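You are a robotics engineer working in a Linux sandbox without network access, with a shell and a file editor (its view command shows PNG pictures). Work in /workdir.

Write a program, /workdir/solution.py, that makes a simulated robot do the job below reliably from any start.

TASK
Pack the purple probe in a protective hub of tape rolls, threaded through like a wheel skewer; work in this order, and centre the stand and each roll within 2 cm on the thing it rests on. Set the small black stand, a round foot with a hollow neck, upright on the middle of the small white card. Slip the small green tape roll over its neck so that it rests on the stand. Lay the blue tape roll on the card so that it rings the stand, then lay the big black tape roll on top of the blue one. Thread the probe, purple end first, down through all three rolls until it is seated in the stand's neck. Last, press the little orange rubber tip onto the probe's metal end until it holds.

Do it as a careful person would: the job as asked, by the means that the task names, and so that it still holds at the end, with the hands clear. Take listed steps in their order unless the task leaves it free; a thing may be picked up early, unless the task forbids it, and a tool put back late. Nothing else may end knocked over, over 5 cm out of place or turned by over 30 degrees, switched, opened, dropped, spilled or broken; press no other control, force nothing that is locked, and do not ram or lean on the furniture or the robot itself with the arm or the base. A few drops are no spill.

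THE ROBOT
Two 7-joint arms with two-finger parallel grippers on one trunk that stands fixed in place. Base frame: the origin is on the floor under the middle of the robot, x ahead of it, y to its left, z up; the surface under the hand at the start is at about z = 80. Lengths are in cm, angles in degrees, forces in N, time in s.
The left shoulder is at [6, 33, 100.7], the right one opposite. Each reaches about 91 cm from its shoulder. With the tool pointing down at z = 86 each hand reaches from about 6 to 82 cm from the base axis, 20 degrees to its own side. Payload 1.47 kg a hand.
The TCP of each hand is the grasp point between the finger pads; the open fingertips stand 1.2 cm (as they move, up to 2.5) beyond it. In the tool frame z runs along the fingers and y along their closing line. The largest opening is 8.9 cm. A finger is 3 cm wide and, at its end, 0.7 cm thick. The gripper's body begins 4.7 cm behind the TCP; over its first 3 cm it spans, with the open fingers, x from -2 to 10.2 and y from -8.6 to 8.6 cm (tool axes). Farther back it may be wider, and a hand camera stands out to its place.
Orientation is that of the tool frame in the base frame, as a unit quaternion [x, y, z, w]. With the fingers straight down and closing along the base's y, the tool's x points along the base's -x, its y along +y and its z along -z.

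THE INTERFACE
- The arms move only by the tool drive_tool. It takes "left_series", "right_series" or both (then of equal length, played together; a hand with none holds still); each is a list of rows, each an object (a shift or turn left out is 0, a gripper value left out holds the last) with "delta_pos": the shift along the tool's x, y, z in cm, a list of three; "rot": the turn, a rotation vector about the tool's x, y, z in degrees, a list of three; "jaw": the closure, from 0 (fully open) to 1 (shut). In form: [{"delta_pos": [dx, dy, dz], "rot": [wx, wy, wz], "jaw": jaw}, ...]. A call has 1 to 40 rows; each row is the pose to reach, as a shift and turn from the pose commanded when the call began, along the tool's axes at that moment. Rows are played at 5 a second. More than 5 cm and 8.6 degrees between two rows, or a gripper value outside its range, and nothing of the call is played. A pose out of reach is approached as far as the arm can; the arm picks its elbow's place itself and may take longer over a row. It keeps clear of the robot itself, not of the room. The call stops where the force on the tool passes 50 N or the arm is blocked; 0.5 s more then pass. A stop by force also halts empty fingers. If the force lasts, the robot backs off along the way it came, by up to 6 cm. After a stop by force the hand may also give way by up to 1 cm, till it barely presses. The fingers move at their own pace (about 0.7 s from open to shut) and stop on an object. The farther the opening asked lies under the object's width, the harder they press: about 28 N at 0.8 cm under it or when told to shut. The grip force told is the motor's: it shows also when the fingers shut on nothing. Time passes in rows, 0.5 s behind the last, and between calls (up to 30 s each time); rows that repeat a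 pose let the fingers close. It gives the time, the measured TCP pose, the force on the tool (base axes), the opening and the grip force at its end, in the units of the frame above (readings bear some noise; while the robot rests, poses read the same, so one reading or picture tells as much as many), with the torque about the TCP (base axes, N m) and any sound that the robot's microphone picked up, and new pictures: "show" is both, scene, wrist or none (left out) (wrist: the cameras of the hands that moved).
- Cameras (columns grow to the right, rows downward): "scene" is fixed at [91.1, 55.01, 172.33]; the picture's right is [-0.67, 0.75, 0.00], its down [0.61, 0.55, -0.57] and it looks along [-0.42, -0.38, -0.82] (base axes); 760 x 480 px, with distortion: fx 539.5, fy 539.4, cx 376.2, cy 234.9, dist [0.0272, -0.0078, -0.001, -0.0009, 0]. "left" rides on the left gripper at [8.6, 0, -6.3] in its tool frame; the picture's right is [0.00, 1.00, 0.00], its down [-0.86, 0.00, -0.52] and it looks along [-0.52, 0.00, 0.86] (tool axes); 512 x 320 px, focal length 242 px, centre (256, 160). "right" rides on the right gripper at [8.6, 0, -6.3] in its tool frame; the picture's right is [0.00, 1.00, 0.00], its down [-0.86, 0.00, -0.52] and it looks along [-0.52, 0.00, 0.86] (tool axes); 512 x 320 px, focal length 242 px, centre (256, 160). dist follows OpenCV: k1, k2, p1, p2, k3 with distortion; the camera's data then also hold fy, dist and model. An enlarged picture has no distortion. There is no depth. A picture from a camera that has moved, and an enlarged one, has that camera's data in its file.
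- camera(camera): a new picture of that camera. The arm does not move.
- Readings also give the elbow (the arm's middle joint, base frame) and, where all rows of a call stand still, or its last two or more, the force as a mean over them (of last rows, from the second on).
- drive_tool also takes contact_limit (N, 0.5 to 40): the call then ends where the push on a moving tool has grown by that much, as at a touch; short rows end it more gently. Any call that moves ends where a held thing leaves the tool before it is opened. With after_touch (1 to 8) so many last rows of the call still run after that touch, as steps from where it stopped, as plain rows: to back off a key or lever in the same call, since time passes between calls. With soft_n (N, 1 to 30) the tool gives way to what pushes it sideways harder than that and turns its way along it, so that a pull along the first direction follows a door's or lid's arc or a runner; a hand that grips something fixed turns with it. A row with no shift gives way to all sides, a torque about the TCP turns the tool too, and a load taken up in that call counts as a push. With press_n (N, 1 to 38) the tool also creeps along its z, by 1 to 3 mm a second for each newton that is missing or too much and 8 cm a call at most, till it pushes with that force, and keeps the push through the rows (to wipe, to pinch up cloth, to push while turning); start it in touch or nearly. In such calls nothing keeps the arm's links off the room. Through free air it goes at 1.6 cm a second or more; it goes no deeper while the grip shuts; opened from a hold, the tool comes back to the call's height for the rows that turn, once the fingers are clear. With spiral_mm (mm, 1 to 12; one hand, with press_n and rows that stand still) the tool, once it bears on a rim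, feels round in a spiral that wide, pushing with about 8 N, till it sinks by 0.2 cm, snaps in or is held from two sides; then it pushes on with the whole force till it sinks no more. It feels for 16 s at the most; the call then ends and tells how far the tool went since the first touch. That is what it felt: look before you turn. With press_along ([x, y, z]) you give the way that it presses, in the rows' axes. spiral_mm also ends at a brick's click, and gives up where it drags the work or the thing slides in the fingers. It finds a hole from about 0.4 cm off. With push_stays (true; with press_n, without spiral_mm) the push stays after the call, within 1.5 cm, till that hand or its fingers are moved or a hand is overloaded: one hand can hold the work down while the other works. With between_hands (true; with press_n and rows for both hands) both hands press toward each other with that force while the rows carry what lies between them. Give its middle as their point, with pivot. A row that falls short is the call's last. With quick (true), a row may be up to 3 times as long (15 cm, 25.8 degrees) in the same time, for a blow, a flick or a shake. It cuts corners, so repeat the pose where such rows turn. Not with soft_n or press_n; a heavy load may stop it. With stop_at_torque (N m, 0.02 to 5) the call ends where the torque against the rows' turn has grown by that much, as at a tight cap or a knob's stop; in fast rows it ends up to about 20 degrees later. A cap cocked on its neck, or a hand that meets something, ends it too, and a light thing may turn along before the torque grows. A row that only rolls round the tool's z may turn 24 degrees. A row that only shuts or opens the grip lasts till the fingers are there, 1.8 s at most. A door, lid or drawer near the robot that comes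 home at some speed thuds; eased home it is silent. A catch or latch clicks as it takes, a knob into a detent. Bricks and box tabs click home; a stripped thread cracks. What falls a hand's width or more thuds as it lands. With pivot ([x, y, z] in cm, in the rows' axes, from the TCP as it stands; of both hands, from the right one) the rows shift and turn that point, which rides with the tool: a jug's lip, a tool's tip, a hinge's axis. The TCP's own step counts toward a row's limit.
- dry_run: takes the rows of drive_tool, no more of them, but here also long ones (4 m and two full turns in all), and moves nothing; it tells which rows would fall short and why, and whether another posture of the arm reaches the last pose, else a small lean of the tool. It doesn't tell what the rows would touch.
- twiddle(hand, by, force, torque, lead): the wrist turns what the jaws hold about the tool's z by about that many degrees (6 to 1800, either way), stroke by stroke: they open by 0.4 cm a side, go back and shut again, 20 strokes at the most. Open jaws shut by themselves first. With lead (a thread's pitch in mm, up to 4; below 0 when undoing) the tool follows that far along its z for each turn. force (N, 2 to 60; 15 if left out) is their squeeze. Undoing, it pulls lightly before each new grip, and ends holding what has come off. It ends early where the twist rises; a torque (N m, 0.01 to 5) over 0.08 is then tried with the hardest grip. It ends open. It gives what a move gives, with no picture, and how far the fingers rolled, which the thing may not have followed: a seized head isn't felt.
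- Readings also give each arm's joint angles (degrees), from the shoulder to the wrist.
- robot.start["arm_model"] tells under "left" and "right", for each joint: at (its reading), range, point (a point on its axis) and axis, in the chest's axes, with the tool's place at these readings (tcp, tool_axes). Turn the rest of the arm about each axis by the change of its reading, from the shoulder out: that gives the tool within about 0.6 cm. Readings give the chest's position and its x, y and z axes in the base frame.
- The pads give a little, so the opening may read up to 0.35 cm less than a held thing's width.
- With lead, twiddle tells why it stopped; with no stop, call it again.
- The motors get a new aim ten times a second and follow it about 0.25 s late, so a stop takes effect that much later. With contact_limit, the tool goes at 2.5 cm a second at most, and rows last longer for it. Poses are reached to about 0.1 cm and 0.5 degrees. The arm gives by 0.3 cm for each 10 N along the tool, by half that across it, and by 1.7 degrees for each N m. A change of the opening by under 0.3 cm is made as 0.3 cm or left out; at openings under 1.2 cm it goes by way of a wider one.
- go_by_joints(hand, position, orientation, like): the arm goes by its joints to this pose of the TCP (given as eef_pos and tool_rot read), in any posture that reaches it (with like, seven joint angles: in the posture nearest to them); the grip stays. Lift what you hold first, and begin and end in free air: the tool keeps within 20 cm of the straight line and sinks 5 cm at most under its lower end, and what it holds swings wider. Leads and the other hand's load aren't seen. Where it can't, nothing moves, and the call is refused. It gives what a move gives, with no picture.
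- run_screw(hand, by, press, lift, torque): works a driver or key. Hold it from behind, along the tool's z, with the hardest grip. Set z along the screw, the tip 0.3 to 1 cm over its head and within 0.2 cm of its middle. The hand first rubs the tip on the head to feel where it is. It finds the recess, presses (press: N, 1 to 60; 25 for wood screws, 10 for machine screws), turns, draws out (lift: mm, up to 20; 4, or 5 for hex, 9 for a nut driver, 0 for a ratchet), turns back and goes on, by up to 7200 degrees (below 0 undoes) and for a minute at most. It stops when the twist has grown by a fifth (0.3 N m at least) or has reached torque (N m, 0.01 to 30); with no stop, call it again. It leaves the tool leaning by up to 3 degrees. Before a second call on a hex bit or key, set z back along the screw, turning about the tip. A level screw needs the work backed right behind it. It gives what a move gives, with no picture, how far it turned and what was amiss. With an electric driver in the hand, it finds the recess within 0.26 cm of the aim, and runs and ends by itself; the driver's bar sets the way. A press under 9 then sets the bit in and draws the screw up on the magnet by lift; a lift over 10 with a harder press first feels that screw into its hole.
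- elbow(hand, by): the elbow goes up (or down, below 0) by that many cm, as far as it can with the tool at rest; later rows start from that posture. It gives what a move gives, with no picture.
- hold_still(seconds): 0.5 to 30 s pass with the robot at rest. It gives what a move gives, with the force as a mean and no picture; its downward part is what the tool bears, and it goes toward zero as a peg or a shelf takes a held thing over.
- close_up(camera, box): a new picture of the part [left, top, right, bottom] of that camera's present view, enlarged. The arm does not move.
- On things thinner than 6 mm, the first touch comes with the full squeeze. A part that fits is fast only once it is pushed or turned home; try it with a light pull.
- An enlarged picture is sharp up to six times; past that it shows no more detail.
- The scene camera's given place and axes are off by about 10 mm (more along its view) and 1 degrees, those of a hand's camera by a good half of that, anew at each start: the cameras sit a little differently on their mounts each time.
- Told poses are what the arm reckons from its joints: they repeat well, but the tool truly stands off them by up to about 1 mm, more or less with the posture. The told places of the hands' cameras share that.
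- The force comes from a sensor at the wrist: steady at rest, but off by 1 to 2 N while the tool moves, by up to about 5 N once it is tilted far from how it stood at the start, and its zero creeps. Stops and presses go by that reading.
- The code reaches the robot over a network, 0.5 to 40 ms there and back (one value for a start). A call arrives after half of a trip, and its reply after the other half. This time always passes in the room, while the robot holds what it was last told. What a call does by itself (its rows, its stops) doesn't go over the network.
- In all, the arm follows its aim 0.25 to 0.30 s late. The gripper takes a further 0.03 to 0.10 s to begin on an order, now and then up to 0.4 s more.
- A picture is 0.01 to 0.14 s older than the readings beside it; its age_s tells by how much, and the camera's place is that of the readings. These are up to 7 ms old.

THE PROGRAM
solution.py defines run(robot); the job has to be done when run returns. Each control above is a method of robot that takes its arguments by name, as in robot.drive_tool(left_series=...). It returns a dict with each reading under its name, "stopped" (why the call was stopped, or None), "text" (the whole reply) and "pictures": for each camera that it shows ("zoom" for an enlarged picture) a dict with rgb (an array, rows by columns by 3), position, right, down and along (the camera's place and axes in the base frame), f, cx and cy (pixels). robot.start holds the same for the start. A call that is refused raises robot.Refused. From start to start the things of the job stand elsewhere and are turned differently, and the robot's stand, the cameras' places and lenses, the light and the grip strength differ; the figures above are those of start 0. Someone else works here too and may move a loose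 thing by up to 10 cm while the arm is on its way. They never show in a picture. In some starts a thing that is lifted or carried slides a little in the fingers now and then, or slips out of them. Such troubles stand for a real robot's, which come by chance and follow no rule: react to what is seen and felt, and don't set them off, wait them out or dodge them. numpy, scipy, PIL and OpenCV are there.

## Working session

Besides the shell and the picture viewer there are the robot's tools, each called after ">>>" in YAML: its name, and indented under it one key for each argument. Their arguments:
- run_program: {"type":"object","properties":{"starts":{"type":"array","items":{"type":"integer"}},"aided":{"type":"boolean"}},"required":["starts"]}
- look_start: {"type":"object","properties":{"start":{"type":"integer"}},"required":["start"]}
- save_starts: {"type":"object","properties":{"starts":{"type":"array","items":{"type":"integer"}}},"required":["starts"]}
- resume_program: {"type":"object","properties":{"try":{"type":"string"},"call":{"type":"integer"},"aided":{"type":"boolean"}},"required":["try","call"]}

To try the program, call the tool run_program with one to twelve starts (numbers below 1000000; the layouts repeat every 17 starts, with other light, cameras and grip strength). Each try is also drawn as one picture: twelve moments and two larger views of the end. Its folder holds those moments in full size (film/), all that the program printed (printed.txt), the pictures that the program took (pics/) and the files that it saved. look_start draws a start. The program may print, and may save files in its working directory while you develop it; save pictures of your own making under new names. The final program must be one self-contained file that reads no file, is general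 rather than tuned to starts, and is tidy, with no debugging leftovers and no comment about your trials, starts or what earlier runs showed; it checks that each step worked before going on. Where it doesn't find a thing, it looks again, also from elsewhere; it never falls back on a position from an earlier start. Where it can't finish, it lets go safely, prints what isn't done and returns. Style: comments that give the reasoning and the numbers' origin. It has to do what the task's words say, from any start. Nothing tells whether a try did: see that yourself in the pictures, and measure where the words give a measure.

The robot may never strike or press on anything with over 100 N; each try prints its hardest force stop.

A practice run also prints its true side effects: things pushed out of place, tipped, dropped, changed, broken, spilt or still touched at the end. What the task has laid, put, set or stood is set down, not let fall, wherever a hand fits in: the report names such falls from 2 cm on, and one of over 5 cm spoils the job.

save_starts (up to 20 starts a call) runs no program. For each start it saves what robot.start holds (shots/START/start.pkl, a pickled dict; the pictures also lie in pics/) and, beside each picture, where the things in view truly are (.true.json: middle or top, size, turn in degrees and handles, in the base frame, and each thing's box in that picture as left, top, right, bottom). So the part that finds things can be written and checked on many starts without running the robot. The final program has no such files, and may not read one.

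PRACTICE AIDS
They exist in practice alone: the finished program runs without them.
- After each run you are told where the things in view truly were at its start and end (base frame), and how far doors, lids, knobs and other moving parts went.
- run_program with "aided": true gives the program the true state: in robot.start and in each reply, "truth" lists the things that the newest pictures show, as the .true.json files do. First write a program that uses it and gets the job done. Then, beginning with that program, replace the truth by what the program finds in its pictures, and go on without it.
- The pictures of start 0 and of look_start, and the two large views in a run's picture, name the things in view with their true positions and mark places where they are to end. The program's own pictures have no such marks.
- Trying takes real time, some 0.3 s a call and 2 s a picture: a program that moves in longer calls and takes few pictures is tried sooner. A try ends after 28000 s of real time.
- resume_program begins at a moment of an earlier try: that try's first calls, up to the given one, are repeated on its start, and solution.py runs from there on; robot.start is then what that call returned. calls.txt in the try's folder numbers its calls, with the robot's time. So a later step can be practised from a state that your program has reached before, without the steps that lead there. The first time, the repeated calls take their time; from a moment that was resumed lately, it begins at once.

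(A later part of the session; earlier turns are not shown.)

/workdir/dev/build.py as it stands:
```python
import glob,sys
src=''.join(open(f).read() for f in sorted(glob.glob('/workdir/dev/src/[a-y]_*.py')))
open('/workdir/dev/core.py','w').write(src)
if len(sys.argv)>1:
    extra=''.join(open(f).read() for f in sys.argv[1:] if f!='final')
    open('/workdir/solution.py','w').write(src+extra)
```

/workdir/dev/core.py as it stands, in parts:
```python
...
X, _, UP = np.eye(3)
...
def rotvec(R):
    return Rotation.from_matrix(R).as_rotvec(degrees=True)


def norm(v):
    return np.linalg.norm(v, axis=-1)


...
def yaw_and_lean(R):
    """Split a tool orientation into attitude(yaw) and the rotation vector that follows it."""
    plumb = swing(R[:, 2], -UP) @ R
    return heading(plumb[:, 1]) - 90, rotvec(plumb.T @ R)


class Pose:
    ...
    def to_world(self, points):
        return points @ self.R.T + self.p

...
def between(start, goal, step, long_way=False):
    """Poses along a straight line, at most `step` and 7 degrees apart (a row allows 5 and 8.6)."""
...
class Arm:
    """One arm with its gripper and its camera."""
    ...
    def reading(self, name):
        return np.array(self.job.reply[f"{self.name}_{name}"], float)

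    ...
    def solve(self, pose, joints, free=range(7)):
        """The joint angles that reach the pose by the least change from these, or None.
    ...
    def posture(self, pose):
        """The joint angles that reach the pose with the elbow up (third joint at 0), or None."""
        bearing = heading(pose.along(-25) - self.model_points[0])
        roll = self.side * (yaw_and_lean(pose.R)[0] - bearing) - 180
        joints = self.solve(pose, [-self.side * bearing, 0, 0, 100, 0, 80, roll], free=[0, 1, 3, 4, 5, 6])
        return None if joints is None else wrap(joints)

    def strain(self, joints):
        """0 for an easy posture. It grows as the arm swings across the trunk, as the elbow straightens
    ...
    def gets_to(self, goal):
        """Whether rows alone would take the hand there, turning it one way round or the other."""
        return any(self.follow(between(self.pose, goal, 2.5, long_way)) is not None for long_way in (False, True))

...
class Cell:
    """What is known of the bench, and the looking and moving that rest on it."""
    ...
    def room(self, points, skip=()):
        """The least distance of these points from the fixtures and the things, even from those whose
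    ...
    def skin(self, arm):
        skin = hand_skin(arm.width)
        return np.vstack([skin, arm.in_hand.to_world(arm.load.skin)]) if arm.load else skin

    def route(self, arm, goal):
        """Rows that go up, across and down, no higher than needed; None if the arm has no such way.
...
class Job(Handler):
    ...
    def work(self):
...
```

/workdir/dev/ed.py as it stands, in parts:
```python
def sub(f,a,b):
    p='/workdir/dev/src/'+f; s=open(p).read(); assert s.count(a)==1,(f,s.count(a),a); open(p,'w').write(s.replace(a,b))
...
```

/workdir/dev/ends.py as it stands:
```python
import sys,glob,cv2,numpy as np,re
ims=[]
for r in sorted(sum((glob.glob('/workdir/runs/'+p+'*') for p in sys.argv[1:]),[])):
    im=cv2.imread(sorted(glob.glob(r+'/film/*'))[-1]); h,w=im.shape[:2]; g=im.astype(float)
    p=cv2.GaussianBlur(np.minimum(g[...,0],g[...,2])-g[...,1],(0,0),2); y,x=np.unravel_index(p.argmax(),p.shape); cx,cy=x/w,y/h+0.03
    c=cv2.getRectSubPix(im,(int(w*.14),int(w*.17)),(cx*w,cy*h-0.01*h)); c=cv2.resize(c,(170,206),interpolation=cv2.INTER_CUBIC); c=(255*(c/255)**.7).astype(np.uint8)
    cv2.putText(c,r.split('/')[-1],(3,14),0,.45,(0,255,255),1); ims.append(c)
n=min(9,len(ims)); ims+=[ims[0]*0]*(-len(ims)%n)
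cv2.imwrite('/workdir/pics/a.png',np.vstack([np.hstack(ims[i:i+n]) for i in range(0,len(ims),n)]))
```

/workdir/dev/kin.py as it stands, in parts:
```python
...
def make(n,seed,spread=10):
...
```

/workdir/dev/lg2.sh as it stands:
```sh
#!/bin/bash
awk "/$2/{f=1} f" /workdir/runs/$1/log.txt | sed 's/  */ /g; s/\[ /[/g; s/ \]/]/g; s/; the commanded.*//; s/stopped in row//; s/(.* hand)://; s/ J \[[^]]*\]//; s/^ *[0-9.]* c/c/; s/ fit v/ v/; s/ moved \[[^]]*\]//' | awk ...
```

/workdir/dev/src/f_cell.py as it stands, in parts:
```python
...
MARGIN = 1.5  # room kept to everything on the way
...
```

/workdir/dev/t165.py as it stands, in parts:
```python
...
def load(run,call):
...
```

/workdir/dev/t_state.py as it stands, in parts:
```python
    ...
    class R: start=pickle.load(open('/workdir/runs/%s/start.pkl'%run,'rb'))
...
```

```bash
cd /workdir; cat dev/src/a_geometry.py dev/src/b_things.py; cat dev/kin.py; cat dev/hook.py
```

```text
"""Pack the touch probe in a hub of tape rolls.

Every thing is found by fitting its outline to camera pictures. Each step of the job is a loop:
look, take the thing, look at it in the fingers, measure where it goes, set it down by feel, and
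look whether it is there. Lengths are in cm, angles in degrees, forces in N.
"""
from contextlib import suppress
from itertools import chain, combinations, product

import cv2
import numpy as np
from scipy.optimize import least_squares
from scipy.spatial.transform import Rotation

# ---------------------------------------------------------------------------- geometry

X, _, UP = np.eye(3)
TOOL_DOWN = np.diag([-1.0, 1.0, -1.0])


def rot(vector):
    return cv2.Rodrigues(np.radians(np.asarray(vector, float)))[0]


def rotvec(R):
    return Rotation.from_matrix(R).as_rotvec(degrees=True)


def norm(v):
    return np.linalg.norm(v, axis=-1)


def unit(v):
    return v / np.maximum(norm(v), 1e-9)[..., None]


def wrap(angle):
    return (angle + 180) % 360 - 180


def heading(v):
    return np.degrees(np.arctan2(v[1], v[0]))


def angle(a, b):
    return np.degrees(np.arctan2(norm(np.cross(a, b)), a @ b))


def swing(a, b):
    """The shortest turn that takes direction a to direction b."""
    return rot(unit(np.cross(a, b)) * angle(a, b))


def attitude(yaw, tilt=0.0):
    """Fingers down, then tilted about their closing line; above 0 the camera comes out on top."""
    return rot([0, 0, yaw]) @ TOOL_DOWN @ rot([0, tilt, 0])


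def yaw_and_lean(R):
    """Split a tool orientation into attitude(yaw) and the rotation vector that follows it."""
    plumb = swing(R[:, 2], -UP) @ R
    return heading(plumb[:, 1]) - 90, rotvec(plumb.T @ R)


class Pose:
    """A place and an orientation. A thing's pose has its origin under it and z along its axis."""

    def __init__(self, p=(0, 0, 0), R=np.eye(3)):
        self.p, self.R = np.array(p, float), R

    def __matmul__(self, other):
        return Pose(self.to_world(other.p), self.R @ other.R)

    def __add__(self, shift):
        return Pose(self.p + shift, self.R)

    @property
    def axis(self):
        return self.R[:, 2]

    @property
    def inverse(self):
        return Pose(-self.p @ self.R, self.R.T)

    def along(self, distance):
        return self.p + distance * self.axis

    def to_world(self, points):
        return points @ self.R.T + self.p

    def to_local(self, points):
        return (points - self.p) @ self.R


def laid_flat(pose, z):
    """The pose set upright on level z."""
    return Pose([*pose.p[:2], z], rot([0, 0, heading(pose.R[:, 0])]))


class Solid:
    """Boxes (two corners) and tubes about z (bottom, top, inner and outer radius) in one frame."""

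    def __init__(self, boxes=(), tubes=()):
        self.boxes, self.tubes = [np.array(box, float) for box in boxes], tubes

    def distance(self, points):
        """How far each point lies outside; below 0 inside."""
        r, h = np.hypot(points[..., 0], points[..., 1]), points[..., 2]
        gaps = [np.maximum(low - points, points - high) for low, high in self.boxes]
        gaps += [np.stack([np.maximum(h0 - h, h - h1), np.maximum(r0 - r if r0 else -r1, r - r1)], -1)
                 for h0, h1, r0, r1 in self.tubes]
        return np.min([norm(np.maximum(g, 0)) + np.minimum(g.max(-1), 0) for g in gaps], axis=0)


def turned(profile, count=64):
    """Points on the circles of a turned part, from (height, radius) pairs."""
    a = np.linspace(0, 2 * np.pi, count, endpoint=False)
    return np.vstack([np.c_[r * np.cos(a), r * np.sin(a), np.full(count, h)] for h, r in profile])


# ---------------------------------------------------------------------------- the things

# What stands out at an outline, from white-balanced red, green and blue. The glossy purple barrel
# darkens toward its edges, and the fingers cast shadows on the orange tip, so these shades are ratios.
SHADES = {
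    "light": lambda r, g, b: (r + g + b) / 3,
    "dark": lambda r, g, b: -(r + g + b) / 3,
    "white": lambda r, g, b: 2 * np.min([r, g, b], axis=0) - np.max([r, g, b], axis=0),
    "core": lambda r, g, b: r,
    "hole": lambda r, g, b: -r,
    "green": lambda r, g, b: g - (r + b) / 2,
    "blue": lambda r, g, b: b - r,
    "purple": lambda r, g, b: 50 * np.tanh(6 * (np.minimum(r, b) - g) / (r + g + b + 30)),
    "bare": lambda r, g, b: -SHADES["purple"](r, g, b),
    "orange": lambda r, g, b: 100 * (r - b) / (r + g + b + 30),
}

# Hues that mark a thing from afar, as ratios, so that they hold in any brightness.
HUES = {
    "purple": lambda r, g, b: np.minimum(r, b) > 1.25 * g + 4,
    "orange": lambda r, g, b: (r > 1.35 * g + 4) & (g > 1.25 * b),
    "green": lambda r, g, b: g > 1.15 * np.maximum(r, b) + 3,
    "blue": lambda r, g, b: (b > 1.5 * r + 4) & (g > r),
    "cardboard": lambda r, g, b: (r > g) & (r < 1.35 * g) & (g > 1.15 * b + 3),
    "red": lambda r, g, b: (r > 2 * g + 10) & (g < 1.25 * b + 5),
}


BARREL = 9.2  # length of the probe's purple part


class Outline:
    """The convex hull of some points of a thing, as it appears in a picture.

    That shade is higher inside it; with the shade None it may be lighter or darker than what is
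    around it. Below the height `root` it merges with the next part and shows no edge. An outline
    that is often faint has a `weight` under 1.
    """

    def __init__(self, points, shade, root=-1.0, weight=1.0):
        self.points, self.shade, self.root, self.weight = points, shade, root, weight


class Grip:
    """A way to take a thing: the pads meet it `height` up its axis and `offset` beside it, where it
    is `width` thick. The fingers come at it opened to `opening`, at one of the `tilts` from its axis.
    A `makeshift` grip only serves to move the thing out of a tight place."""

    def __init__(self, height, width, opening, offset=0.0, tilts=(0,), makeshift=False):
        self.height, self.width, self.opening = height, width, opening
        self.offset, self.tilts, self.makeshift = offset, tilts, makeshift


class Thing:
    """A thing's shape, and where it is.

    It is picked out from afar by its `hue` or by its `rings`, circles on its top, each of which is
    (radius, shade, weight).
    """

    def __init__(self, name, solid, outlines, rings=(), hue=None, grips=()):
        self.name, self.solid, self.outlines = name, solid, outlines
        self.rings, self.hue, self.grips = rings, hue, grips
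        self.points = np.vstack([outline.points for outline in outlines])
        self.height = self.points[:, 2].max()
        self.radius = norm(self.points[:, :2]).max()
        self.skin = turned([(h, r) for h0, h1, _, r in solid.tubes
                            for h in np.linspace(h0, h1, int(h1 - h0) + 2)], 20) if solid.tubes else None
        self.pose = None  # None while its place is not known
        self.last_place = None  # where to begin the search then
        self.last_pose = None  # how it last stood, if it may still stand so

    def middle(self, pose=None):
        return (pose or self.pose).along(self.height / 2)

    def top(self):
        return self.pose.along(self.height)

    def about(self, middle, axis):
        return Pose(middle - self.height / 2 * axis, swing(UP, axis))

    def lose(self, dropped_at=None):
        """Give up its pose, because it is in doubt or because the thing fell from that one."""
        if dropped_at or self.pose:
            self.last_place, self.last_pose = self.middle(dropped_at), None if dropped_at else self.pose
            self.pose = None


class Roll(Thing):
    """A roll of tape on a cardboard core 0.31 cm thick; `shade` is the tape's, or None for black."""

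    def __init__(self, name, height, bore, radius, shade, *grips):
        core = bore + 0.31
        outlines = [Outline(turned([(height, bore)]), "hole"), Outline(turned([(height, core)]), "core"),
                    Outline(turned([(0, radius), (height, radius)]), shade)]
        # Only the want of blue outside its core tells the black roll from the blue one.
        tape = [(radius, shade, 1), (core, shade, -1)] if shade else [(core, "blue", 1)]
        super().__init__(name, Solid(tubes=[(0, height, bore, radius)]), outlines,
                         [(bore, "hole", 1), (core, "core", 1)] + tape, shade or "cardboard", grips)


def make_things():
    """The sizes were measured on the parts; the card is a 5 x 3 inch index card."""
    corners = np.array([[x, y, 0.1] for x in (-6.36, 6.36) for y in (-3.82, 3.82)])
    card = Thing("card", Solid(boxes=[[(-6.35, -3.81, 0), (6.35, 3.81, 0.1)]]), [Outline(corners, "light")])
    # The stand may be near the turntable or at arm's length, so the hand may lean in to it.
    stand = Thing("stand", Solid(tubes=[(0, 1.0, 0, 3.4), (1.0, 5.5, 1.0, 1.35)]),
                  [Outline(turned([(5.5, 0.99)]), "dark"),
                   Outline(turned([(1.4, 1.34), (5.42, 1.34), (5.5, 1.26)]), None, root=1.5, weight=0.7),
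                   Outline(turned([(0, 3.39), (1.03, 3.39)]), None, weight=0.5)],
                  [(1.0, "dark", 1)],
                  grips=[Grip(4.0, 2.7, 5.5, tilts=(0, -15, -25, -35)), Grip(4.0, 2.7, 5.5, tilts=(65,))])
    # A roll that has fallen may lean on the hub or stand on its rim, and is then taken aslant.
    aslant = dict(tilts=(20, -20, 45, -45), makeshift=True)
    # The second grip takes the green roll by what stands out over the blue one.
    green = Roll("green roll", 1.9, 1.72, 3.1, "green", Grip(1.65, 6.2, 8.9),
                 Grip(2.6, 6.2, 7.6, makeshift=True), Grip(1.9, 6.2, 8.9, **aslant))
    # The big rolls are wider than the hand opens and are taken by the wall. The blue one is held
    # by its upper 0.7 cm only, since the inner finger can go no lower than the green roll's top.
    blue = Roll("blue roll", 2.5, 3.79, 5.6, "blue",
                Grip(2.95, 2.05, 4.0, offset=4.55), Grip(2.6, 2.05, 4.0, offset=4.55, **aslant))
    black = Roll("black roll", 4.8, 3.78, 5.75, None,
                 Grip(3.45, 2.2, 4.2, offset=4.6), Grip(4.4, 2.2, 4.2, offset=4.6, **aslant))
    # The probe is held high on its barrel, which keeps the fingers over the rolls once it is seated,
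    # and nearly crosswise: at a tilt of 49 the camera would see it end on.
    probe = Thing("probe", Solid(tubes=[(0, BARREL, 0, 0.8), (BARREL, 11.8, 0, 0.5), (11.8, 12.8, 0, 0.4)]),
                  [Outline(turned([(0, 0.72), (0.08, 0.795), (BARREL - 0.15, 0.795), (BARREL, 0.65)]), "purple"),
                   Outline(turned([(BARREL, 0.5)]), "bare", weight=0.5),
                   Outline(turned([(BARREL, 0.5), (11.75, 0.5), (12.68, 0.4), (12.8, 0.28)]), None,
                           root=BARREL + 0.1, weight=0.4)],
                  hue="purple",
                  grips=[Grip(8.1, 1.6, 4.0, tilts=(72, 65))]
                  + [Grip(height, width, width + 2.2, tilts=(90, 57, 123, -57, -123), makeshift=True)
                     for height, width in ((7.5, 1.6), (11.0, 1.0), (2.5, 1.6))])
    dome = [(1.38 + 0.78 * np.sin(a), 0.1 + 0.7 * np.cos(a)) for a in np.linspace(0, np.pi / 2, 10)]
    tip = Thing("rubber tip", Solid(tubes=[(0, 1.6, 0, 0.8), (1.6, 2.15, 0, 0.3)]),
                [Outline(turned([(0, 0.78), (0.09, 0.8)] + dome), "orange")], hue="orange",
                grips=[Grip(1.45, 1.55, 3.5, tilts=(0, -15, -25)), Grip(0.8, 1.55, 3.5, tilts=(65, 57)),
                       Grip(0.8, 1.55, 3.5, tilts=(90, -90, 115, -115, -65), makeshift=True)])
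    return card, stand, green, blue, black, probe, tip


# What is built onto the bench, measured from the point of the bench top under the red stop knob:
# the knob, its control box, the turntable with its frame and test piece, the meter, the weights,
# the sample bars, and whatever stands farther back.
KNOB_HEIGHT = 8.6
FIXTURES = [
    (Solid(tubes=[(0, 9.6, 0, 2.2)],
           boxes=[[(-7.8, -3.4, 0), (9.2, 21.6, 6.0)], [(-3, 3, 0), (9.2, 21.6, 7.2)],
                  [(3.7, -35, 0), (20, -15, 1.5)], [(7.5, -31, 0), (18, -19, 17)],
                  [(-8.3, -69.5, 0), (7, -48.9, 6.0)], [(-5.5, -68, 0), (7, -50, 7.2)],
                  [(-8, -98, 0), (-2.5, -74.5, 7.5)], [(-7, 27.5, 0), (18, 62, 4.5)],
                  [(18, -120, 0), (60, 80, 40)]]), Pose()),
    (Solid(tubes=[(9.8, 12, 0, 11.2)]), Pose([11.1, -24.9, 0])),
]
BENCH_FRONT = 36  # how far the bench's front edge is before the knob
FREE_SPOTS = np.array([(x, y, 0.0) for x in range(-31, -10, 3) for y in range(-78, 22, 3)])  # on its open part


"""Kinematic dry run of the planner with perfect perception."""
import os; os.environ['OMP_NUM_THREADS']='1'; os.environ['OPENBLAS_NUM_THREADS']='1'
import sys,json,glob,pickle,time,io,contextlib
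sys.path.insert(0,'/workdir/dev')
import core
from core import *
np.set_printoptions(suppress=True,precision=1,linewidth=200)
NAMES=dict(zip(['card','stand','green roll','blue roll','black roll','probe','rubber tip'],['test log card','probe stand','insulating tape','masking tape','duct tape','touch probe','rubber tip']))
class R:
    class Refused(Exception): pass
def put(arm,j,pose):
    r=arm.job.reply; r[arm.name+'_joint angles']=j; r[arm.name+'_eef_pos']=pose.p; r[arm.name+'_tool_rot']=Rotation.from_matrix(pose.R).as_quat()
def drive(arm,path,**o):
    j=arm.reading('joint angles'); here=arm.pose
    if len(path)==1: path=path*1
    for p in path:
        k=arm.solve(p,j)
        if arm.strain(k)==np.inf:
            import traceback
            arm.job.notes.append('short:'+'/'.join(f.name for f in traceback.extract_stack()[-4:-1])); break
        j,here=k,p
    put(arm,j,here); return True
def by_joints(arm,goal,like=None):
    j=arm.posture(goal) if like is None else arm.solve(goal,like)
    if arm.strain(j)==np.inf or j[3]<15: arm.job.notes.append('refused'); return False
    if arm.load: arm.job.notes.append('swing '+arm.load.name)
    put(arm,j,goal); return True
def jaw(arm,w): arm.job.reply[arm.name+'_width']=w if w else arm.job.gw
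def feel(arm,goal,force):
    if arm.load: arm.line(goal+1.2*UP); return True
    arm.line(goal); return False
Arm.drive,Arm.by_joints,Arm.jaw,Arm.feel=drive,by_joints,jaw,feel
class K(Job):
    def survey(s): pass
    def look(s,arm,thing):
        if thing in s.moves and not any(st.thing is thing and st.done() for st in s.steps): thing.pose=s.moves.pop(thing)
        return True
    def confirm(s,*a): return True
    def look_in_hand(s,arm): return True
    def grab(s,arm,thing,grip,tool):
        s.gw=grip.width; return super().grab(arm,thing,grip,tool)
    def release(s,arm):
        t=arm.load; super().release(arm); s.true[t]=t.pose
    def search(s,t): t.pose=s.true[t]
    def press_on(s,arm,step):
        yaw=s.plan_yaw(arm,step); s.hover(arm,step,yaw); arm.line(holding(arm.in_hand,step.base(),yaw)); s.release(arm)
def make(n,seed,spread=10):
    rng=np.random.default_rng(seed*17+n)
    r=R(); r.start=pickle.load(open('/workdir/shots/%d/start.pkl'%n,'rb')); job=K(r); job.reply=dict(r.start); job.notes=[]; job.moves={}
    T={}
    for f in glob.glob('/workdir/shots/%d/pics/*.true.json'%n):
        d=json.load(open(f)); d=d['things'] if isinstance(d,dict) and 'things' in d else d
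        for t in d: T[t['name']]=t
    job.knob=np.r_[np.array(T['touch probe']['centre'][:2])+[28.6,44.7],80]; job.fixtures=[(so,po+job.knob) for so,po in FIXTURES]
    for th in job.things:
        t=T[NAMES[th.name]]; c=np.array(t['centre'],float)
        if th.name=='probe': Rm=swing(UP,-X); th.pose=Pose(c-Rm[:,2]*th.height/2,Rm)
        else: th.pose=Pose([*c[:2],80],rot([0,0,t['yaw'] if th.name=='card' else 0]))
    for th in job.things:
        if seed and rng.random()<0.6:
            for _ in range(30):
                d=rot([0,0,rng.uniform(0,360)])@X*rng.uniform(0,spread); turn=rot([0,0,rng.uniform(-180,180) if rng.random()<0.5 else 0])
                m=th.middle(); p=Pose(m+d+turn@(th.pose.p-m),turn@th.pose.R); pts=p.to_world(th.points)
                big=np.vstack([pts,p.p+turned([(0.5,7)])]) if th is job.card else pts
                if job.room(big,[th])>1 and pts[:,0].min()>job.knob[0]-36 and (th is job.card or norm((th.middle(p)-job.card.pose.p)[:2])>8+max(th.radius,th.height/2)): th.pose=p; break
    job.true={t:t.pose for t in job.things}
    for a in job.arms: job.park(a)
    return job
if __name__=='__main__':
    for seed in range(int(sys.argv[1]),int(sys.argv[2])):
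        for n in range(17):
            job=make(n,seed); out=io.StringIO(); t=time.time()
            with contextlib.redirect_stdout(out):
                try: job.work()
                except Exception as e: print('STUCK',repr(e))
            bad=[l for l in out.getvalue().splitlines() if not l.endswith(': done')]
            import collections
            if bad or job.notes: print(n,seed,dict(collections.Counter(bad)),dict(collections.Counter(job.notes)),flush=True)
        print('seed',seed,'through',flush=True)


# ======================= development hook (not part of the final program)
import pickle as _pickle, time as _time
_NAMES=dict(zip(['card','stand','green roll','blue roll','black roll','probe','rubber tip'],['test log card','probe stand','insulating tape','masking tape','duct tape','touch probe','rubber tip']))
_S=dict(T={},n=0,job=None,fits=[],calls=0)
_log=open('log.txt','w')
def _p(*a): print('%6.1f'%(_S['job'].reply['time_s'] if _S['job'] else 0),'c%d'%_S['calls'],*a,file=_log,flush=True)
np.set_printoptions(suppress=True,precision=2,linewidth=200)
class _Robot:
    def __init__(s,r): s.r=r; s.start=r.start; s.Refused=r.Refused
    def __getattr__(s,k):
        f=getattr(s.r,k)
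        def g(**kw):
            try: r=f(**kw)
            except s.Refused as e: _p('REFUSED',k,{a:np.round(b,2).tolist() if a!='hand' and 'series' not in a else '' for a,b in kw.items()},e); raise
            _S['calls']+=1
            for t in r.get('truth') or []: _S['T'][t['name']]=t
            if k in('drive_tool','go_by_joints','elbow'):
                h=kw.get('hand') or [x for x in kw if x.endswith('series')][0][:-7]; rows=kw.get(h+'_series',[])
                print('%6.1f'%r['time_s'],'c%d'%_S['calls'],'    mv',h[0],len(rows),' '.join('%s=%s'%(k[:7],v) for k,v in kw.items() if k in('contact_limit','press_n','spiral_mm')),np.array(r[h+'_eef_pos']),'w',r[h+'_width'],'F',np.array(r[h+'_force']).round(1),'J',np.array(r[h+'_joint angles']).round().astype(int),(r['stopped'] or '')[:100].replace('the force on the tool changed by as much as was asked','TOUCH'),file=_log,flush=True)
            return r
        return g
_snap=Arm.snap
def _snap2(s,points=None):
    v=_snap(s,points); _S['n']+=1; v.n=_S['n']; v.T=dict(_S['T']); v.tool=s.pose
    d=dict(rgb=np.clip(v.rgb/s.gains+.5,0,255).astype(np.uint8),gains=s.gains,pose=(v.pose.p,v.pose.R),f=v.focal,c=v.centre+.5,tool=(s.pose.p,s.pose.R),width=s.width,T=v.T,arm=s.name,
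           blockers=[(b.boxes,b.tubes,p.p,p.R) for b,p in v.blockers])
    _pickle.dump(d,open('v%03d.pkl'%v.n,'wb')); return v
Arm.snap=_snap2
_fit=fit
def fit(thing,seed,views,slack,reach=0.6,axes=np.eye(3)):
    import sys
    pose,q=_fit(thing,seed,views,slack,reach,axes); who=sys._getframe(1).f_code.co_name
    k=1
    while who in('<genexpr>','<listcomp>'): k+=1; who=sys._getframe(k).f_code.co_name
    v=views[-1]; t=v.T.get(_NAMES[thing.name]); m=thing.middle(pose)
    _S['fits'].append(dict(n=v.n,ns=[w.n for w in views],name=thing.name,who=who,seed=(seed.p,seed.R),pose=(pose.p,pose.R),q=q,slack=list(slack),axes=axes))
    if who not in('card_edges','spot','<lambda>','sorted','agreement') and not (who=='examine' and reach>1) and not (who in('look_in_hand','confirm') and q<0.6 and v.n==_S.get('lastn')):
        _S['lastn']=v.n
        _p('  fit v%d'%v.n,who,thing.name,'q %.2f'%q,m,'tilt %.1f'%angle(pose.axis,UP),'moved',m-thing.middle(seed),('ERR %s ttilt %s'%(m-t['centre'],t.get('tilt'))) if t else '')
    return pose,q
_agree=agreement
def agreement(thing,pose,views):
    q=_agree(thing,pose,views); _p('      agree %.2f'%q); return q
def _trace(cls,name):
    f=getattr(cls,name)
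    def g(s,*a,**k):
        _p('>',name,*[getattr(x,'name','') for x in a]); t=_time.process_time()
        try: r=f(s,*a,**k)
        except Exception as e: _p('<',name,'RAISED',repr(e)); raise
        if name in('calibrate',): _p('   mount',a[0].mount.p,rotvec(a[0].mount.R),'table %.2f'%s.table)
        if name=='plan_grasp': _p('   grasp',r[0].name,r[1].p,np.array(yaw_and_lean(r[1].R)[0]),yaw_and_lean(r[1].R)[1],r[2].height,r[3],'cpu %.1f'%(_time.process_time()-t))
        if name=='find_fixtures' and s.fixtures: _p('   knob',s.fixtures[0][1].p)
        if name in('examine','plan_yaw','grab','tip_holds'): _p('   ->',r)
        return r
    setattr(cls,name,g)
for _n in 'calibrate search examine find_fixtures plan_grasp pick grab plan_yaw inspect_support release set_down put_down set_aside press_on tip_holds'.split(): _trace(Job,_n)
def _P(p): return None if p is None else (p.p,p.R)
def _dump(s):
    d=dict(table=s.table,knob=s.fixtures[0][1].p if s.fixtures else None,things=[_P(t.pose) for t in s.things],
           arms=[(_P(a.mount),a.load.name if a.load else None,_P(a.in_hand),a.load.grips.index(a.grip) if a.load else 0) for a in s.arms],reply={k:v for k,v in s.reply.items() if k!='pictures'})
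    _pickle.dump(d,open('state_c%03d.pkl'%_S['calls'],'wb'))
def _dumping(name):
    f=getattr(Job,name)
    def g(s,*a,**k): _dump(s); return f(s,*a,**k)
    setattr(Job,name,g)
for _n in 'pick set_down press_on'.split(): _dumping(_n)
def resumed(robot,run,call):
    class R: pass
    r=_Robot(robot); r.start=_pickle.load(open('/workdir/runs/%s/start.pkl'%run,'rb')); _pickle.dump(r.start,open('start.pkl','wb'))
    job=Job(r); d=_pickle.load(open('/workdir/runs/%s/state_c%03d.pkl'%(run,call),'rb')); Q=lambda t: None if t is None else Pose(*t)
    job.reply=d['reply']; job.table=d['table']; job.knob=d['knob']; job.fixtures=[(so,po+d['knob']) for so,po in FIXTURES]; _S['calls']=call
    for t,p in zip(job.things,d['things']): t.pose=Q(p)
    for a,(m,l,g,k) in zip(job.arms,d['arms']): a.mount,a.in_hand,a.load=Q(m),Q(g),{t.name:t for t in job.things}.get(l); a.grip=a.load.grips[k] if a.load else None
    return job
_init=Job.__init__
def _init2(s,r): _init(s,r); _S['job']=s
Job.__init__=_init2
_run=run
def run(robot):
    _pickle.dump(robot.start,open('start.pkl','wb'))
    try: _run(_Robot(robot))
    finally: _pickle.dump(_S['fits'],open('fits.pkl','wb')); _log.close()
```

```bash
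cd /workdir; sed -n 44,125p dev/src/f_cell.py; python3 dev/ends.py 058
```

```text
        skin = hand_skin(arm.width)
        return np.vstack([skin, arm.in_hand.to_world(arm.load.skin)]) if arm.load else skin

    def route(self, arm, goal):
        """Rows that go up, across and down, no higher than needed; None if the arm has no such way.

        Going across, an empty hand stays over anything that may be loose on the bench, and a load
        over the flat things. Near its ends the way may be as tight as the ends are; but it goes
        across with less than the full margin only for a short hop, or from under an overhang.
        """
        start, skin = arm.pose, self.skin(arm)
        floor = self.table + (3.0 if arm.load else 7.0)
        margin = MARGIN + (2.5 if arm.load and arm.grip.makeshift else 0)
        ends = [(end.p, self.room(end.to_world(skin))) for end in (start, goal)]

        def roomy(poses, least):
            for pose in poses:
                needed = min([margin] + [room - 0.1 + 0.1 * norm(pose.p - p) for p, room in ends])
                if self.room(pose.to_world(skin)) < max(needed, least):
                    return False
            return True

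        short = norm(goal.p - start.p) < 6 and norm(rotvec(start.R.T @ goal.R)) < 20
        heights = min(start.p[2], goal.p[2]) + np.array([0, 1, 2, 3, 4.5, 6, 8, 10, 13, 16, 20])
        for least, height, long_way in product([0.1] if short else [margin, 0.1], heights, (False, True)):
            over_start, over_goal = (end + max(height - end.p[2], 0) * UP for end in (start, goal))
            up = between(start, over_start, 2) if height > start.p[2] else []
            across = between(over_start, over_goal, 2.5, long_way)
            down = between(over_goal, goal, 2) if height > goal.p[2] else []
            high = short or all(pose.to_world(skin)[:, 2].min() >= floor for pose in across[:-1])
            if (high and roomy([over_start, *across], least) and roomy(up + down, -np.inf)
                    and arm.follow(up + across + down) is not None):
                return up + across + down
        return None

    def park(self, arm):
        """Take the hand out to its own side, beside the bench's front edge."""
        rest = Pose([30, 48 * arm.side, 108], attitude(110 * arm.side))
        if norm(arm.pose.p - rest.p) > 2:
            self.rise(arm)
            arm.swing_to(rest)

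    def overhead(self, arm, pose):
        """The pose raised to where a move by the joints, which may sag 5 cm, stays clear of everything.
        The arm reaches less far up there, so it comes in till the elbow is bent by 40 degrees."""
        over = Pose([min(pose.p[0], 56), pose.p[1], max(pose.p[2], self.table + 26)], pose.R)
        inward = unit((arm.model_points[0] - over.p) * [1, 1, 0])
        for nearer in (over + back * inward for back in range(0, 17, 4)):
            joints = arm.posture(nearer)
            if joints is not None and joints[3] > 40:
                return nearer
        return over

    def rise(self, arm):
        """Lift the hand out from among the things."""
        if arm.pose.p[2] < self.table + 24:
            clear = self.overhead(arm, arm.pose)
            arm.drive(self.route(arm, clear) or between(arm.pose, clear, 2))

    def travel(self, arm, goal):
        """Bring the hand to a pose in free air."""
        other = self.arms[arm is self.left]
        if other.side * (other.pose.p[1] - goal.p[1]) < 60:
            self.park(other)
        path = self.route(arm, goal)
        # On long ways the elbow drifts round; an empty hand doesn't let it go past 70 degrees.
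        if path is None or (not arm.load and abs(arm.follow(path)[2]) > 70):
            self.rise(arm)
            arm.swing_to(self.overhead(arm, goal))
            path = self.route(arm, goal)
        if path is None or not arm.drive(path) or norm(arm.pose.p - goal.p) > 1:
            raise Setback(f"the {arm.name} hand did not get where it should")

    def visit(self, arm, goal):
        """Travel with an empty hand, and tell whether it got there: the arm shuns its own trunk."""
        with suppress(Setback):
            self.travel(arm, goal)
            return True
        return False

    # -- finding things
```

View /workdir/pics/a.png

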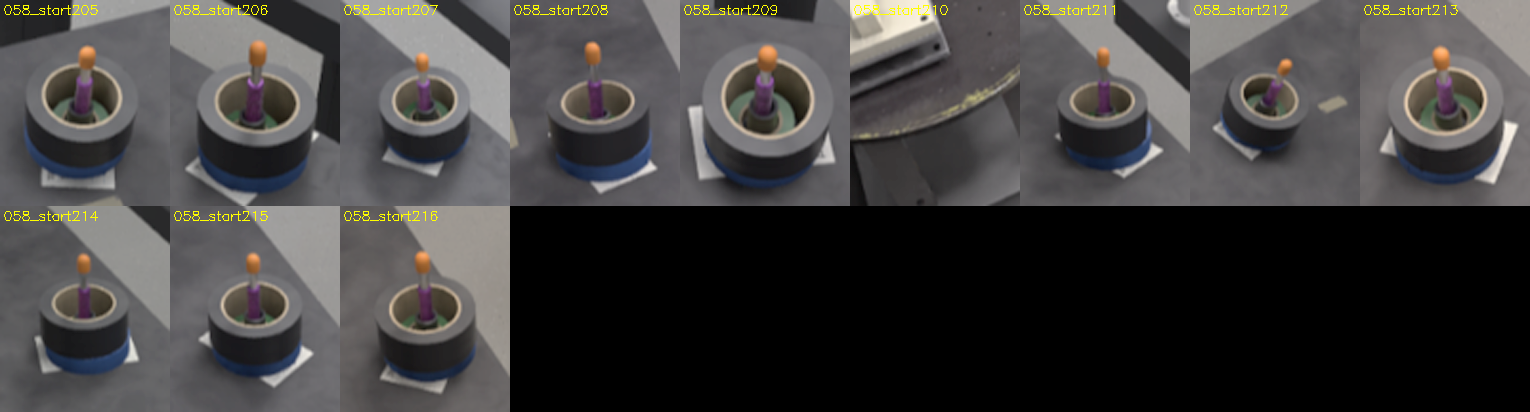

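```bash
cd /workdir/dev; python3 build.py; cat > t_swing.py <<'EOF'
import sys
from kin import *
import kin
orig=Cell.travel
def travel(s,arm,goal):
    n=len(s.notes); st=arm.pose; j=arm.reading('joint angles')
    if arm.load:
        r=s.route(arm,goal)
        if r is None:
            print('NO ROUTE',arm.name,arm.load.name,'from',st.p,yaw_and_lean(st.R),'J',j,'\n   to',goal.p,yaw_and_lean(goal.R),'post',arm.posture(goal),'gets_to',arm.gets_to(goal), sys._getframe(1).f_code.co_name)
            for lw in (False,True):
                jj=j
                for i,p in enumerate(between(st+6*UP,goal,2.5,lw)):
                    k=arm.solve(p,jj)
                    if arm.strain(k)==np.inf or k[5]<12: print('     lw',lw,'fails at',i,p.p,jj,k); break
                    jj=k
                else: print('     lw',lw,'ok',jj)
    return orig(s,arm,goal)
Cell.travel=travel
for n,seed in [(0,0),(10,0),(15,0)]:
    job=make(n,seed); print('==',n,seed); job.work()
EOF
python3 t_swing.py
```

```text
== 0 0
set the stand on the card: done
slip the green roll over its neck: done
NO ROUTE left blue roll from [55.8 53.1 85.3] (np.float64(75.00000000000003), array([0., 0., 0.])) J [ -35.5   20.8   14.7  110.3   -6.8   49.6 -122.3] 
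   to [51.3  8.9 90.9] (np.float64(75.00000000000003), array([0., 0., 0.])) post [ 28.   11.5   0.  112.6  -0.   55.9 -77. ] gets_to True inspect_support
     lw False ok [ -5.5  13.9  36.  112.6  -9.8  56.4 -69.9]
     lw True ok [ -5.5  13.9  36.  112.6  -9.8  56.4 -69.9]
lay the blue roll round the stand: done
lay the black roll on the blue one: done
seat the probe in the neck: done
press the rubber tip onto the probe: done
== 10 0
set the stand on the card: done
slip the green roll over its neck: done
NO ROUTE left blue roll from [56.  38.6 85.3] (np.float64(-255.00000000000003), array([0., 0., 0.])) J [-28.   15.7  22.6 118.5  -8.2  47.2 -75.6] 
   to [45.6  5.5 90.9] (np.float64(-255.0), array([0., 0., 0.])) post [ 34.7   6.    0.  119.7  -0.   54.3 -40.3] gets_to True inspect_support
     lw False ok [ -6.4   7.9  42.4 119.8  -6.5  54.5 -35.4]
     lw True fails at 15 [52.8 28.4 91.2] [ -30.8    4.9   36.2  121.8   -3.6   54.4 -171.4] [ -30.7    4.6   36.9  122.1   -3.4   54.3 -177.6]
lay the blue roll round the stand: done
lay the black roll on the blue one: done
seat the probe in the neck: done
press the rubber tip onto the probe: done
== 15 0
NO ROUTE left stand from [75.9  7.4 86.2] (np.float64(15.000000000000014), array([  0., -25.,  -0.])) J [   6.2   52.1   28.8   68.4  -49.4   51.5 -116.2] 
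   to [54.5  9.2 88.3] (np.float64(45.0), array([ -0., -25.,   0.])) post [ 34.1  16.2   0.  113.8 -32.9  49.9 -79.3] gets_to True inspect_support
     lw False ok [  6.3  18.8  30.6 112.8 -43.3  55.  -72.9]
     lw True fails at 7 [72.3  7.7 91.5] [ -16.8   46.5   50.3   84.   -41.2   42.3 -171.4] [ -19.4   47.9   53.5   84.4  -40.2   43.  -179.8]
set the stand on the card: done
slip the green roll over its neck: done
lay the blue roll round the stand: done
lay the black roll on the blue one: done
seat the probe in the neck: done
press the rubber tip onto the probe: done
```

```bash
cd /workdir/dev; cat > t_swing.py <<'EOF'
import sys
from kin import *
import kin
orig=Cell.travel
def travel(s,arm,goal):
    n=len(s.notes); st=arm.pose; j=arm.reading('joint angles')
    if arm.load:
        r=s.route(arm,goal)
        if r is None:
            print('NO ROUTE',arm.name,arm.load.name,'from',st.p,yaw_and_lean(st.R)[0],'to',goal.p,yaw_and_lean(goal.R)[0],'gets_to',arm.gets_to(goal), sys._getframe(1).f_code.co_name)
            sk=s.skin(arm)
            print('   up  ',[round(float(s.room((st+h*UP).to_world(sk))),2) for h in range(0,12)])
            print('   down',[round(float(s.room((goal+h*UP).to_world(sk))),2) for h in range(0,12)])
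    return orig(s,arm,goal)
Cell.travel=travel
for n,seed in [(0,0),(10,0),(15,0)]:
    job=make(n,seed); print('==',n,seed); job.work()
EOF
python3 t_swing.py | grep -v ": done"
```

```text
== 0 0
NO ROUTE left blue roll from [55.8 53.1 85.3] 75.00000000000003 to [51.3  8.9 90.9] 75.00000000000003 gets_to True inspect_support
   up   [0.6, 0.6, 0.6, 0.6, 0.6, 0.6, 1.17, 2.09, 3.06, 4.04, 5.04, 6.03]
   down [3.16, 4.08, 5.02, 5.84, 6.56, 7.35, 8.19, 9.06, 9.95, 10.87, 11.79, 12.73]
== 10 0
NO ROUTE left blue roll from [56.  38.6 85.3] -255.00000000000003 to [45.6  5.5 90.9] -255.0 gets_to True inspect_support
   up   [0.4, 0.4, 0.4, 0.4, 0.4, 0.4, 1.08, 2.04, 3.03, 4.02, 5.02, 6.01]
   down [3.16, 4.08, 5.02, 5.84, 6.56, 7.35, 8.19, 9.06, 9.95, 10.87, 11.79, 12.73]
== 15 0
NO ROUTE left stand from [75.9  7.4 86.2] 15.000000000000014 to [54.5  9.2 88.3] 45.0 gets_to True inspect_support
   up   [1.93, 1.62, 1.43, 1.28, 0.75, 0.49, 0.45, 0.45, -0.2, -0.41, -0.41, 0.0]
   down [2.74, 3.3, 4.04, 4.87, 5.75, 6.67, 7.61, 8.56, 9.52, 10.49, 11.47, 12.45]
```

```bash
cd /workdir/dev; python3 - <<'EOF'
from ed import *
between('f_cell.py','''        Going across, an empty hand stays over''','''            over_start, over_goal = (end''','''        Going across, an empty hand stays over anything that may be loose on the bench, and a load
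        over the flat things. Near its ends the way may be as tight as the ends are; but it goes
        across with less than the full margin only for a short hop, or from under an overhang.
        """
        start, skin = arm.pose, self.skin(arm)
        floor = self.table + (3.0 if arm.load else 7.0)
        full = MARGIN + (2.5 if arm.load and arm.grip.makeshift else 0)
        ends = [(end.p, self.room(end.to_world(skin))) for end in (start, goal)]

        def roomy(poses, margin, least):
            for pose in poses:
                needed = min([margin] + [room - 0.1 + 0.1 * norm((pose.p - p)[:2]) for p, room in ends])
                if self.room(pose.to_world(skin)) < max(needed, least):
                    return False
            return True

        short = norm(goal.p - start.p) < 6 and norm(rotvec(start.R.T @ goal.R)) < 20
        demands = [(full, 0.1)] if short else [(full, full), (full * 2 / 3, 0.1)]
        heights = min(start.p[2], goal.p[2]) + np.array([0, 1, 2, 3, 4.5, 6, 8, 10, 13, 16, 20])
        for (margin, least), height, long_way in product(demands, heights, (False, True)):
''')
sub('f_cell.py','''roomy([over_start, *across], least) and roomy(up + down, -np.inf)''','''roomy([over_start, *across], margin, least) and roomy(up + down, margin, -np.inf)''')
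EOF
cat ed.py; sed -n 44,80p src/f_cell.py; python3 build.py; python3 t_swing.py | grep -v ": done"
```

```text
def sub(f,a,b):
    p='/workdir/dev/src/'+f; s=open(p).read(); assert s.count(a)==1,(f,s.count(a),a); open(p,'w').write(s.replace(a,b))
def between(f,a,b,new):
    p='/workdir/dev/src/'+f; s=open(p).read(); assert s.count(a)==1,(f,a); i=s.index(a); j=s.index(b,i); open(p,'w').write(s[:i]+new+s[j:])
        skin = hand_skin(arm.width)
        return np.vstack([skin, arm.in_hand.to_world(arm.load.skin)]) if arm.load else skin

    def route(self, arm, goal):
        """Rows that go up, across and down, no higher than needed; None if the arm has no such way.

        Going across, an empty hand stays over anything that may be loose on the bench, and a load
        over the flat things. Near its ends the way may be as tight as the ends are; but it goes
        across with less than the full margin only for a short hop, or from under an overhang.
        """
        start, skin = arm.pose, self.skin(arm)
        floor = self.table + (3.0 if arm.load else 7.0)
        full = MARGIN + (2.5 if arm.load and arm.grip.makeshift else 0)
        ends = [(end.p, self.room(end.to_world(skin))) for end in (start, goal)]

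        def roomy(poses, margin, least):
            for pose in poses:
                needed = min([margin] + [room - 0.1 + 0.1 * norm((pose.p - p)[:2]) for p, room in ends])
                if self.room(pose.to_world(skin)) < max(needed, least):
                    return False
            return True

        short = norm(goal.p - start.p) < 6 and norm(rotvec(start.R.T @ goal.R)) < 20
        demands = [(full, 0.1)] if short else [(full, full), (full * 2 / 3, 0.1)]
        heights = min(start.p[2], goal.p[2]) + np.array([0, 1, 2, 3, 4.5, 6, 8, 10, 13, 16, 20])
        for (margin, least), height, long_way in product(demands, heights, (False, True)):
            over_start, over_goal = (end + max(height - end.p[2], 0) * UP for end in (start, goal))
            up = between(start, over_start, 2) if height > start.p[2] else []
            across = between(over_start, over_goal, 2.5, long_way)
            down = between(over_goal, goal, 2) if height > goal.p[2] else []
            high = short or all(pose.to_world(skin)[:, 2].min() >= floor for pose in across[:-1])
            if (high and roomy([over_start, *across], margin, least) and roomy(up + down, margin, -np.inf)
                    and arm.follow(up + across + down) is not None):
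                return up + across + down
        return None

    def park(self, arm):
== 0 0
== 10 0
== 15 0
```

```bash
cd /workdir/dev; cat > kin_nog.py <<'EOF'
import kin,sys,runpy
from kin import *
Arm.gets_to=lambda s,g: True
for seed in range(int(sys.argv[1]),int(sys.argv[2])):
    for n in range(17):
        job=make(n,seed); out=io.StringIO()
        with contextlib.redirect_stdout(out):
            try: job.work()
            except Exception as e: print('STUCK',repr(e))
        bad=[l for l in out.getvalue().splitlines() if not l.endswith(': done')]
        import collections
        if bad or job.notes: print(n,seed,dict(collections.Counter(bad)),dict(collections.Counter(job.notes)),flush=True)
    print('seed',seed,'through',flush=True)
EOF
(timeout 570 python3 kin.py 0 3 > /tmp/k1.txt 2>&1 &); timeout 570 python3 kin_nog.py 0 3 > /tmp/k2.txt 2>&1; sleep 3; echo WITH; cat /tmp/k1.txt; echo WITHOUT; cat /tmp/k2.txt
```

```text
WITH
6 0 {'lay the blue roll round the stand: not yet': 1} {}
8 0 {} {'short:release/back_off/line': 1}
seed 0 through
0 1 {} {'swing stand': 1}
8 1 {'lay the black roll on the blue one: not yet': 1} {}
12 1 {} {'short:release/back_off/line': 1}
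seed 1 through
WITHOUT
6 0 {'lay the blue roll round the stand: not yet': 1} {}
8 0 {} {'short:release/back_off/line': 1}
seed 0 through
0 1 {} {'swing stand': 1}
8 1 {'lay the black roll on the blue one: not yet': 1} {}
12 1 {} {'short:release/back_off/line': 1}
seed 1 through
```

```bash
cd /workdir/dev; cat t_210.py; ls ../runs/058_start210/*.pkl | grep state; ./lg2.sh 058_start210 "" 400 | tail -70 | cut -c1-190
```

```text
import kin,pickle,time
from kin import *
def load(run,call):
    r=R(); r.start=pickle.load(open('/workdir/runs/%s/start.pkl'%run,'rb')); job=K(r); job.notes=[]; job.moves={}
    d=pickle.load(open('/workdir/runs/%s/state_c%03d.pkl'%(run,call),'rb')); Q=lambda t: None if t is None else Pose(*t)
    job.reply=d['reply']; job.table=d['table']; job.knob=d['knob']; job.fixtures=[(so,po+d['knob']) for so,po in FIXTURES]
    for t,p in zip(job.things,d['things']): t.pose=Q(p)
    job.true={t:t.pose for t in job.things}
    return job
if __name__=='__main__':
    job=load('058_start210',int(sys.argv[1]))
    tr=job.travel
    def travel(arm,goal):
        t=time.time(); p=job.route(arm,goal)
        if arm.load: print(arm.name,arm.load.name,arm.pose.p,'->',goal.p,round(yaw_and_lean(goal.R)[0]),'top',None if p is None else max(q.p[2] for q in p).round(1),'%.1fs'%(time.time()-t))
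        tr(arm,goal)
    job.travel=travel; job.work(); print(job.notes)
../runs/058_start210/state_c056.pkl
../runs/058_start210/state_c075.pkl
../runs/058_start210/state_c080.pkl
../runs/058_start210/state_c089.pkl
../runs/058_start210/state_c097.pkl
../runs/058_start210/state_c107.pkl
../runs/058_start210/state_c114.pkl
../runs/058_start210/state_c123.pkl
../runs/058_start210/state_c132.pkl
../runs/058_start210/state_c140.pkl
../runs/058_start210/state_c149.pkl
../runs/058_start210/state_c159.pkl
../runs/058_start210/state_c168.pkl
c168 > plan_grasp probe 
c168 < plan_grasp RAISED NoRoom('there is no room for the hand')
c168 < pick RAISED NoRoom('there is no room for the hand')
c168 > set_aside probe
c168 > pick probe
c168 > plan_grasp probe 
c168 grasp left [35.44 -14.92 83.08] -0.08693504989074086 [0. -33. -0.] 11.0 3.2 cpu 0.6
c169 mv r 6 [47.15 -8.62 106.04] w 2.79 F [-0.8 -0.1 0.6] 
c170 mv r 0 [29.93 -48.04 107.99] w 2.79 F [-0.5 0.1 0.2] 
c171 mv l 0 [30.76 -15. 105.99] w 2.73 F [-1.1 0.1 1.5] 
c172 mv l 9 [30.82 -14.86 90.09] w 2.73 F [-1. 0.3 1.] 
c173 mv l 2 [30.82 -14.86 90.1] w 3.24 F [-0.8 0.2 0.9] 
c174 v62 confirm probe q 0.95 [40.38 -14.95 80.81] tilt 90.0 
c174 v62 confirm probe q 0.93 [40.55 -14.94 80.72] tilt 90.0 
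c174 v62 confirm probe q 0.70 [44.02 -14.96 80.8] tilt 90.0 
c175 mv l 6 contact=5 [34.11 -14.91 85.19] w 3.24 F [-1. 0.5 1.] 
c176 v63 confirm probe q 0.80 [40.43 -14.96 80.8] tilt 90.0 
c176 v63 confirm probe q 0.81 [40.43 -14.96 80.8] tilt 90.0 
c176 v63 confirm probe q 0.80 [40.43 -14.96 80.8] tilt 90.0 
c176 v63 confirm probe q 0.81 [40.43 -14.96 80.8] tilt 90.0 
c176 v63 confirm probe q 0.79 [40.37 -14.97 80.81] tilt 89.8 
c176 > grab left probe 
c177 mv l 13 contact=5 [35.56 -14.98 83.09] w 3.24 F [-0.9 0.4 0.9] 
c178 mv l 2 [35.57 -14.97 83.08] w 0.99 F [-0.7 0.2 0.8] 
c179 mv l 5 [35.53 -15.05 84.08] w 0.99 F [-1. 0.3 0.2] 
c179 -> True
c179 > put_down left
c180 mv l 13 [35.47 -15.05 106.02] w 0.0 F [-1. 0.1 1.]  13  the held thing left the tool
c181 mv l 2 [35.47 -15.06 106.02] w 3.21 F [-1.1 0. 1.] 
c181 < put_down RAISED Setback('the probe slipped out of the fingers')
c181 < set_aside RAISED Setback('the probe slipped out of the fingers')
c181 > search probe
c182 mv l 0 [29.95 47.98 108.03] w 3.21 F [-0.2 0.3 0.4] 
c183 mv r 16 [37.96 -15.11 108.32] w 2.79 F [-0.5 1.1 0.6] 
c184 > examine probe 
c185 mv r 4 [36.33 -15.1 106.14] w 2.79 F [-0.1 1.3 0.8] 
c187 mv r 17 [29.94 -24.62 102.02] w 2.79 F [2. 1. -0.5] 
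c189 mv r 9 [45.69 -29.41 101.22] w 2.79 F [1.7 -0.3 -2.1] 
c191 mv r 9 [51.26 -13.34 103.85] w 2.79 F [0.1 -0.6 -1.3] 
c193 mv r 10 [34.48 -7.97 104.78] w 2.79 F [0.1 0.4 0.8] 
c194 -> False
c195 mv r 0 [30. -48.02 108.01] w 2.79 F [-0.3 0.2 0.2] 
c196 mv l 22 [41.92 -0.02 108.15] w 3.21 F [-0.9 0.3 1.1] 
c198 mv l 0 [29.96 48.05 108.01] w 3.21 F [-0.2 -0.1 0.4] 
c199 mv r 18 [57.98 -22.09 108.21] w 2.79 F [-0.2 0.7 0.8] 
c201 mv r 12 [43.99 -42. 108.17] w 2.79 F [-0.3 1. 0.8] 
c203 mv l 18 [57.81 21.91 107.98] w 3.21 F [-0.9 0.1 1.1] 
c205 mv l 12 [43.71 41.94 108.06] w 3.21 F [-1.1 -0.1 0.9] 
c207 mv l 0 [30.01 48.02 108.02] w 3.21 F [-0.1 0.3 0.7] 
c208 mv r 16 [42.06 -17.93 104.42] w 2.79 F [-1.5 -0.2 0.4] 
c210 mv r 0 [29.98 -48. 108.01] w 2.79 F [-0.6 -0.1 0.7] 
c211 mv l 24 [45.65 -2.76 104.36] w 3.21 F [-0.7 0. 0.8] 
c213 mv l 0 [30.11 47.91 108.03] w 3.21 F [-0.6 0.1 0.3] 
c214 mv r 25 [61.98 -24.78 104.26] w 2.79 F [-1.5 0. 0.8] 
c216 mv r 12 [47.91 -44.82 104.34] w 2.79 F [-1.7 -0.1 0.6] 
c218 mv l 20 [61.92 19.3 104.22] w 3.21 F [-0.7 -0.2 0.9] 
c220 mv l 12 [48.06 39.55 104.32] w 3.21 F [-0.8 -0.3 1.1] 
c222 mv l 0 [30.02 48.05 108.03] w 3.21 F [-0.2 -0.1 0.6] 
c223 mv r 28 [41.96 -12.28 104.31] w 2.79 F [0.4 -0.3 0.4] 
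c225 mv r 0 [29.96 -48. 108.] w 2.79 F [-0.5 -0.7 0.] 
c226 mv l 0 [46.08 2.61 106.02] w 3.21 F [0.1 0.3 0.1] 
c227 mv l 3 [45.98 2.71 104.3] w 3.21 F [0.1 0.4 0.2] 
c229 mv l 0 [30.04 48.01 108.03] w 3.21 F [-0.4 -0.1 0.6] 
c230 mv r 20 [62.05 -19.24 104.24] w 2.79 F [0.4 -0.4 0.1] 
c232 mv r 12 [48.07 -39.23 104.44] w 2.79 F [0.6 -0.2 -0.2] 
c234 mv l 25 [61.91 24.66 104.36] w 3.21 F [0.3 0.1 0.] 
c236 mv l 12 [48.08 44.64 104.38] w 3.21 F [0.1 0.4 0.1] 
c237 < search RAISED Stuck('the probe is nowhere to be seen')
c238 mv l 0 [30.05 48.02 108.07] w 3.21 F [-0.2 0.2 0.4] 
c239 mv r 0 [29.94 -48. 107.96] w 2.79 F [-0.3 -0.1 0.3] 
```

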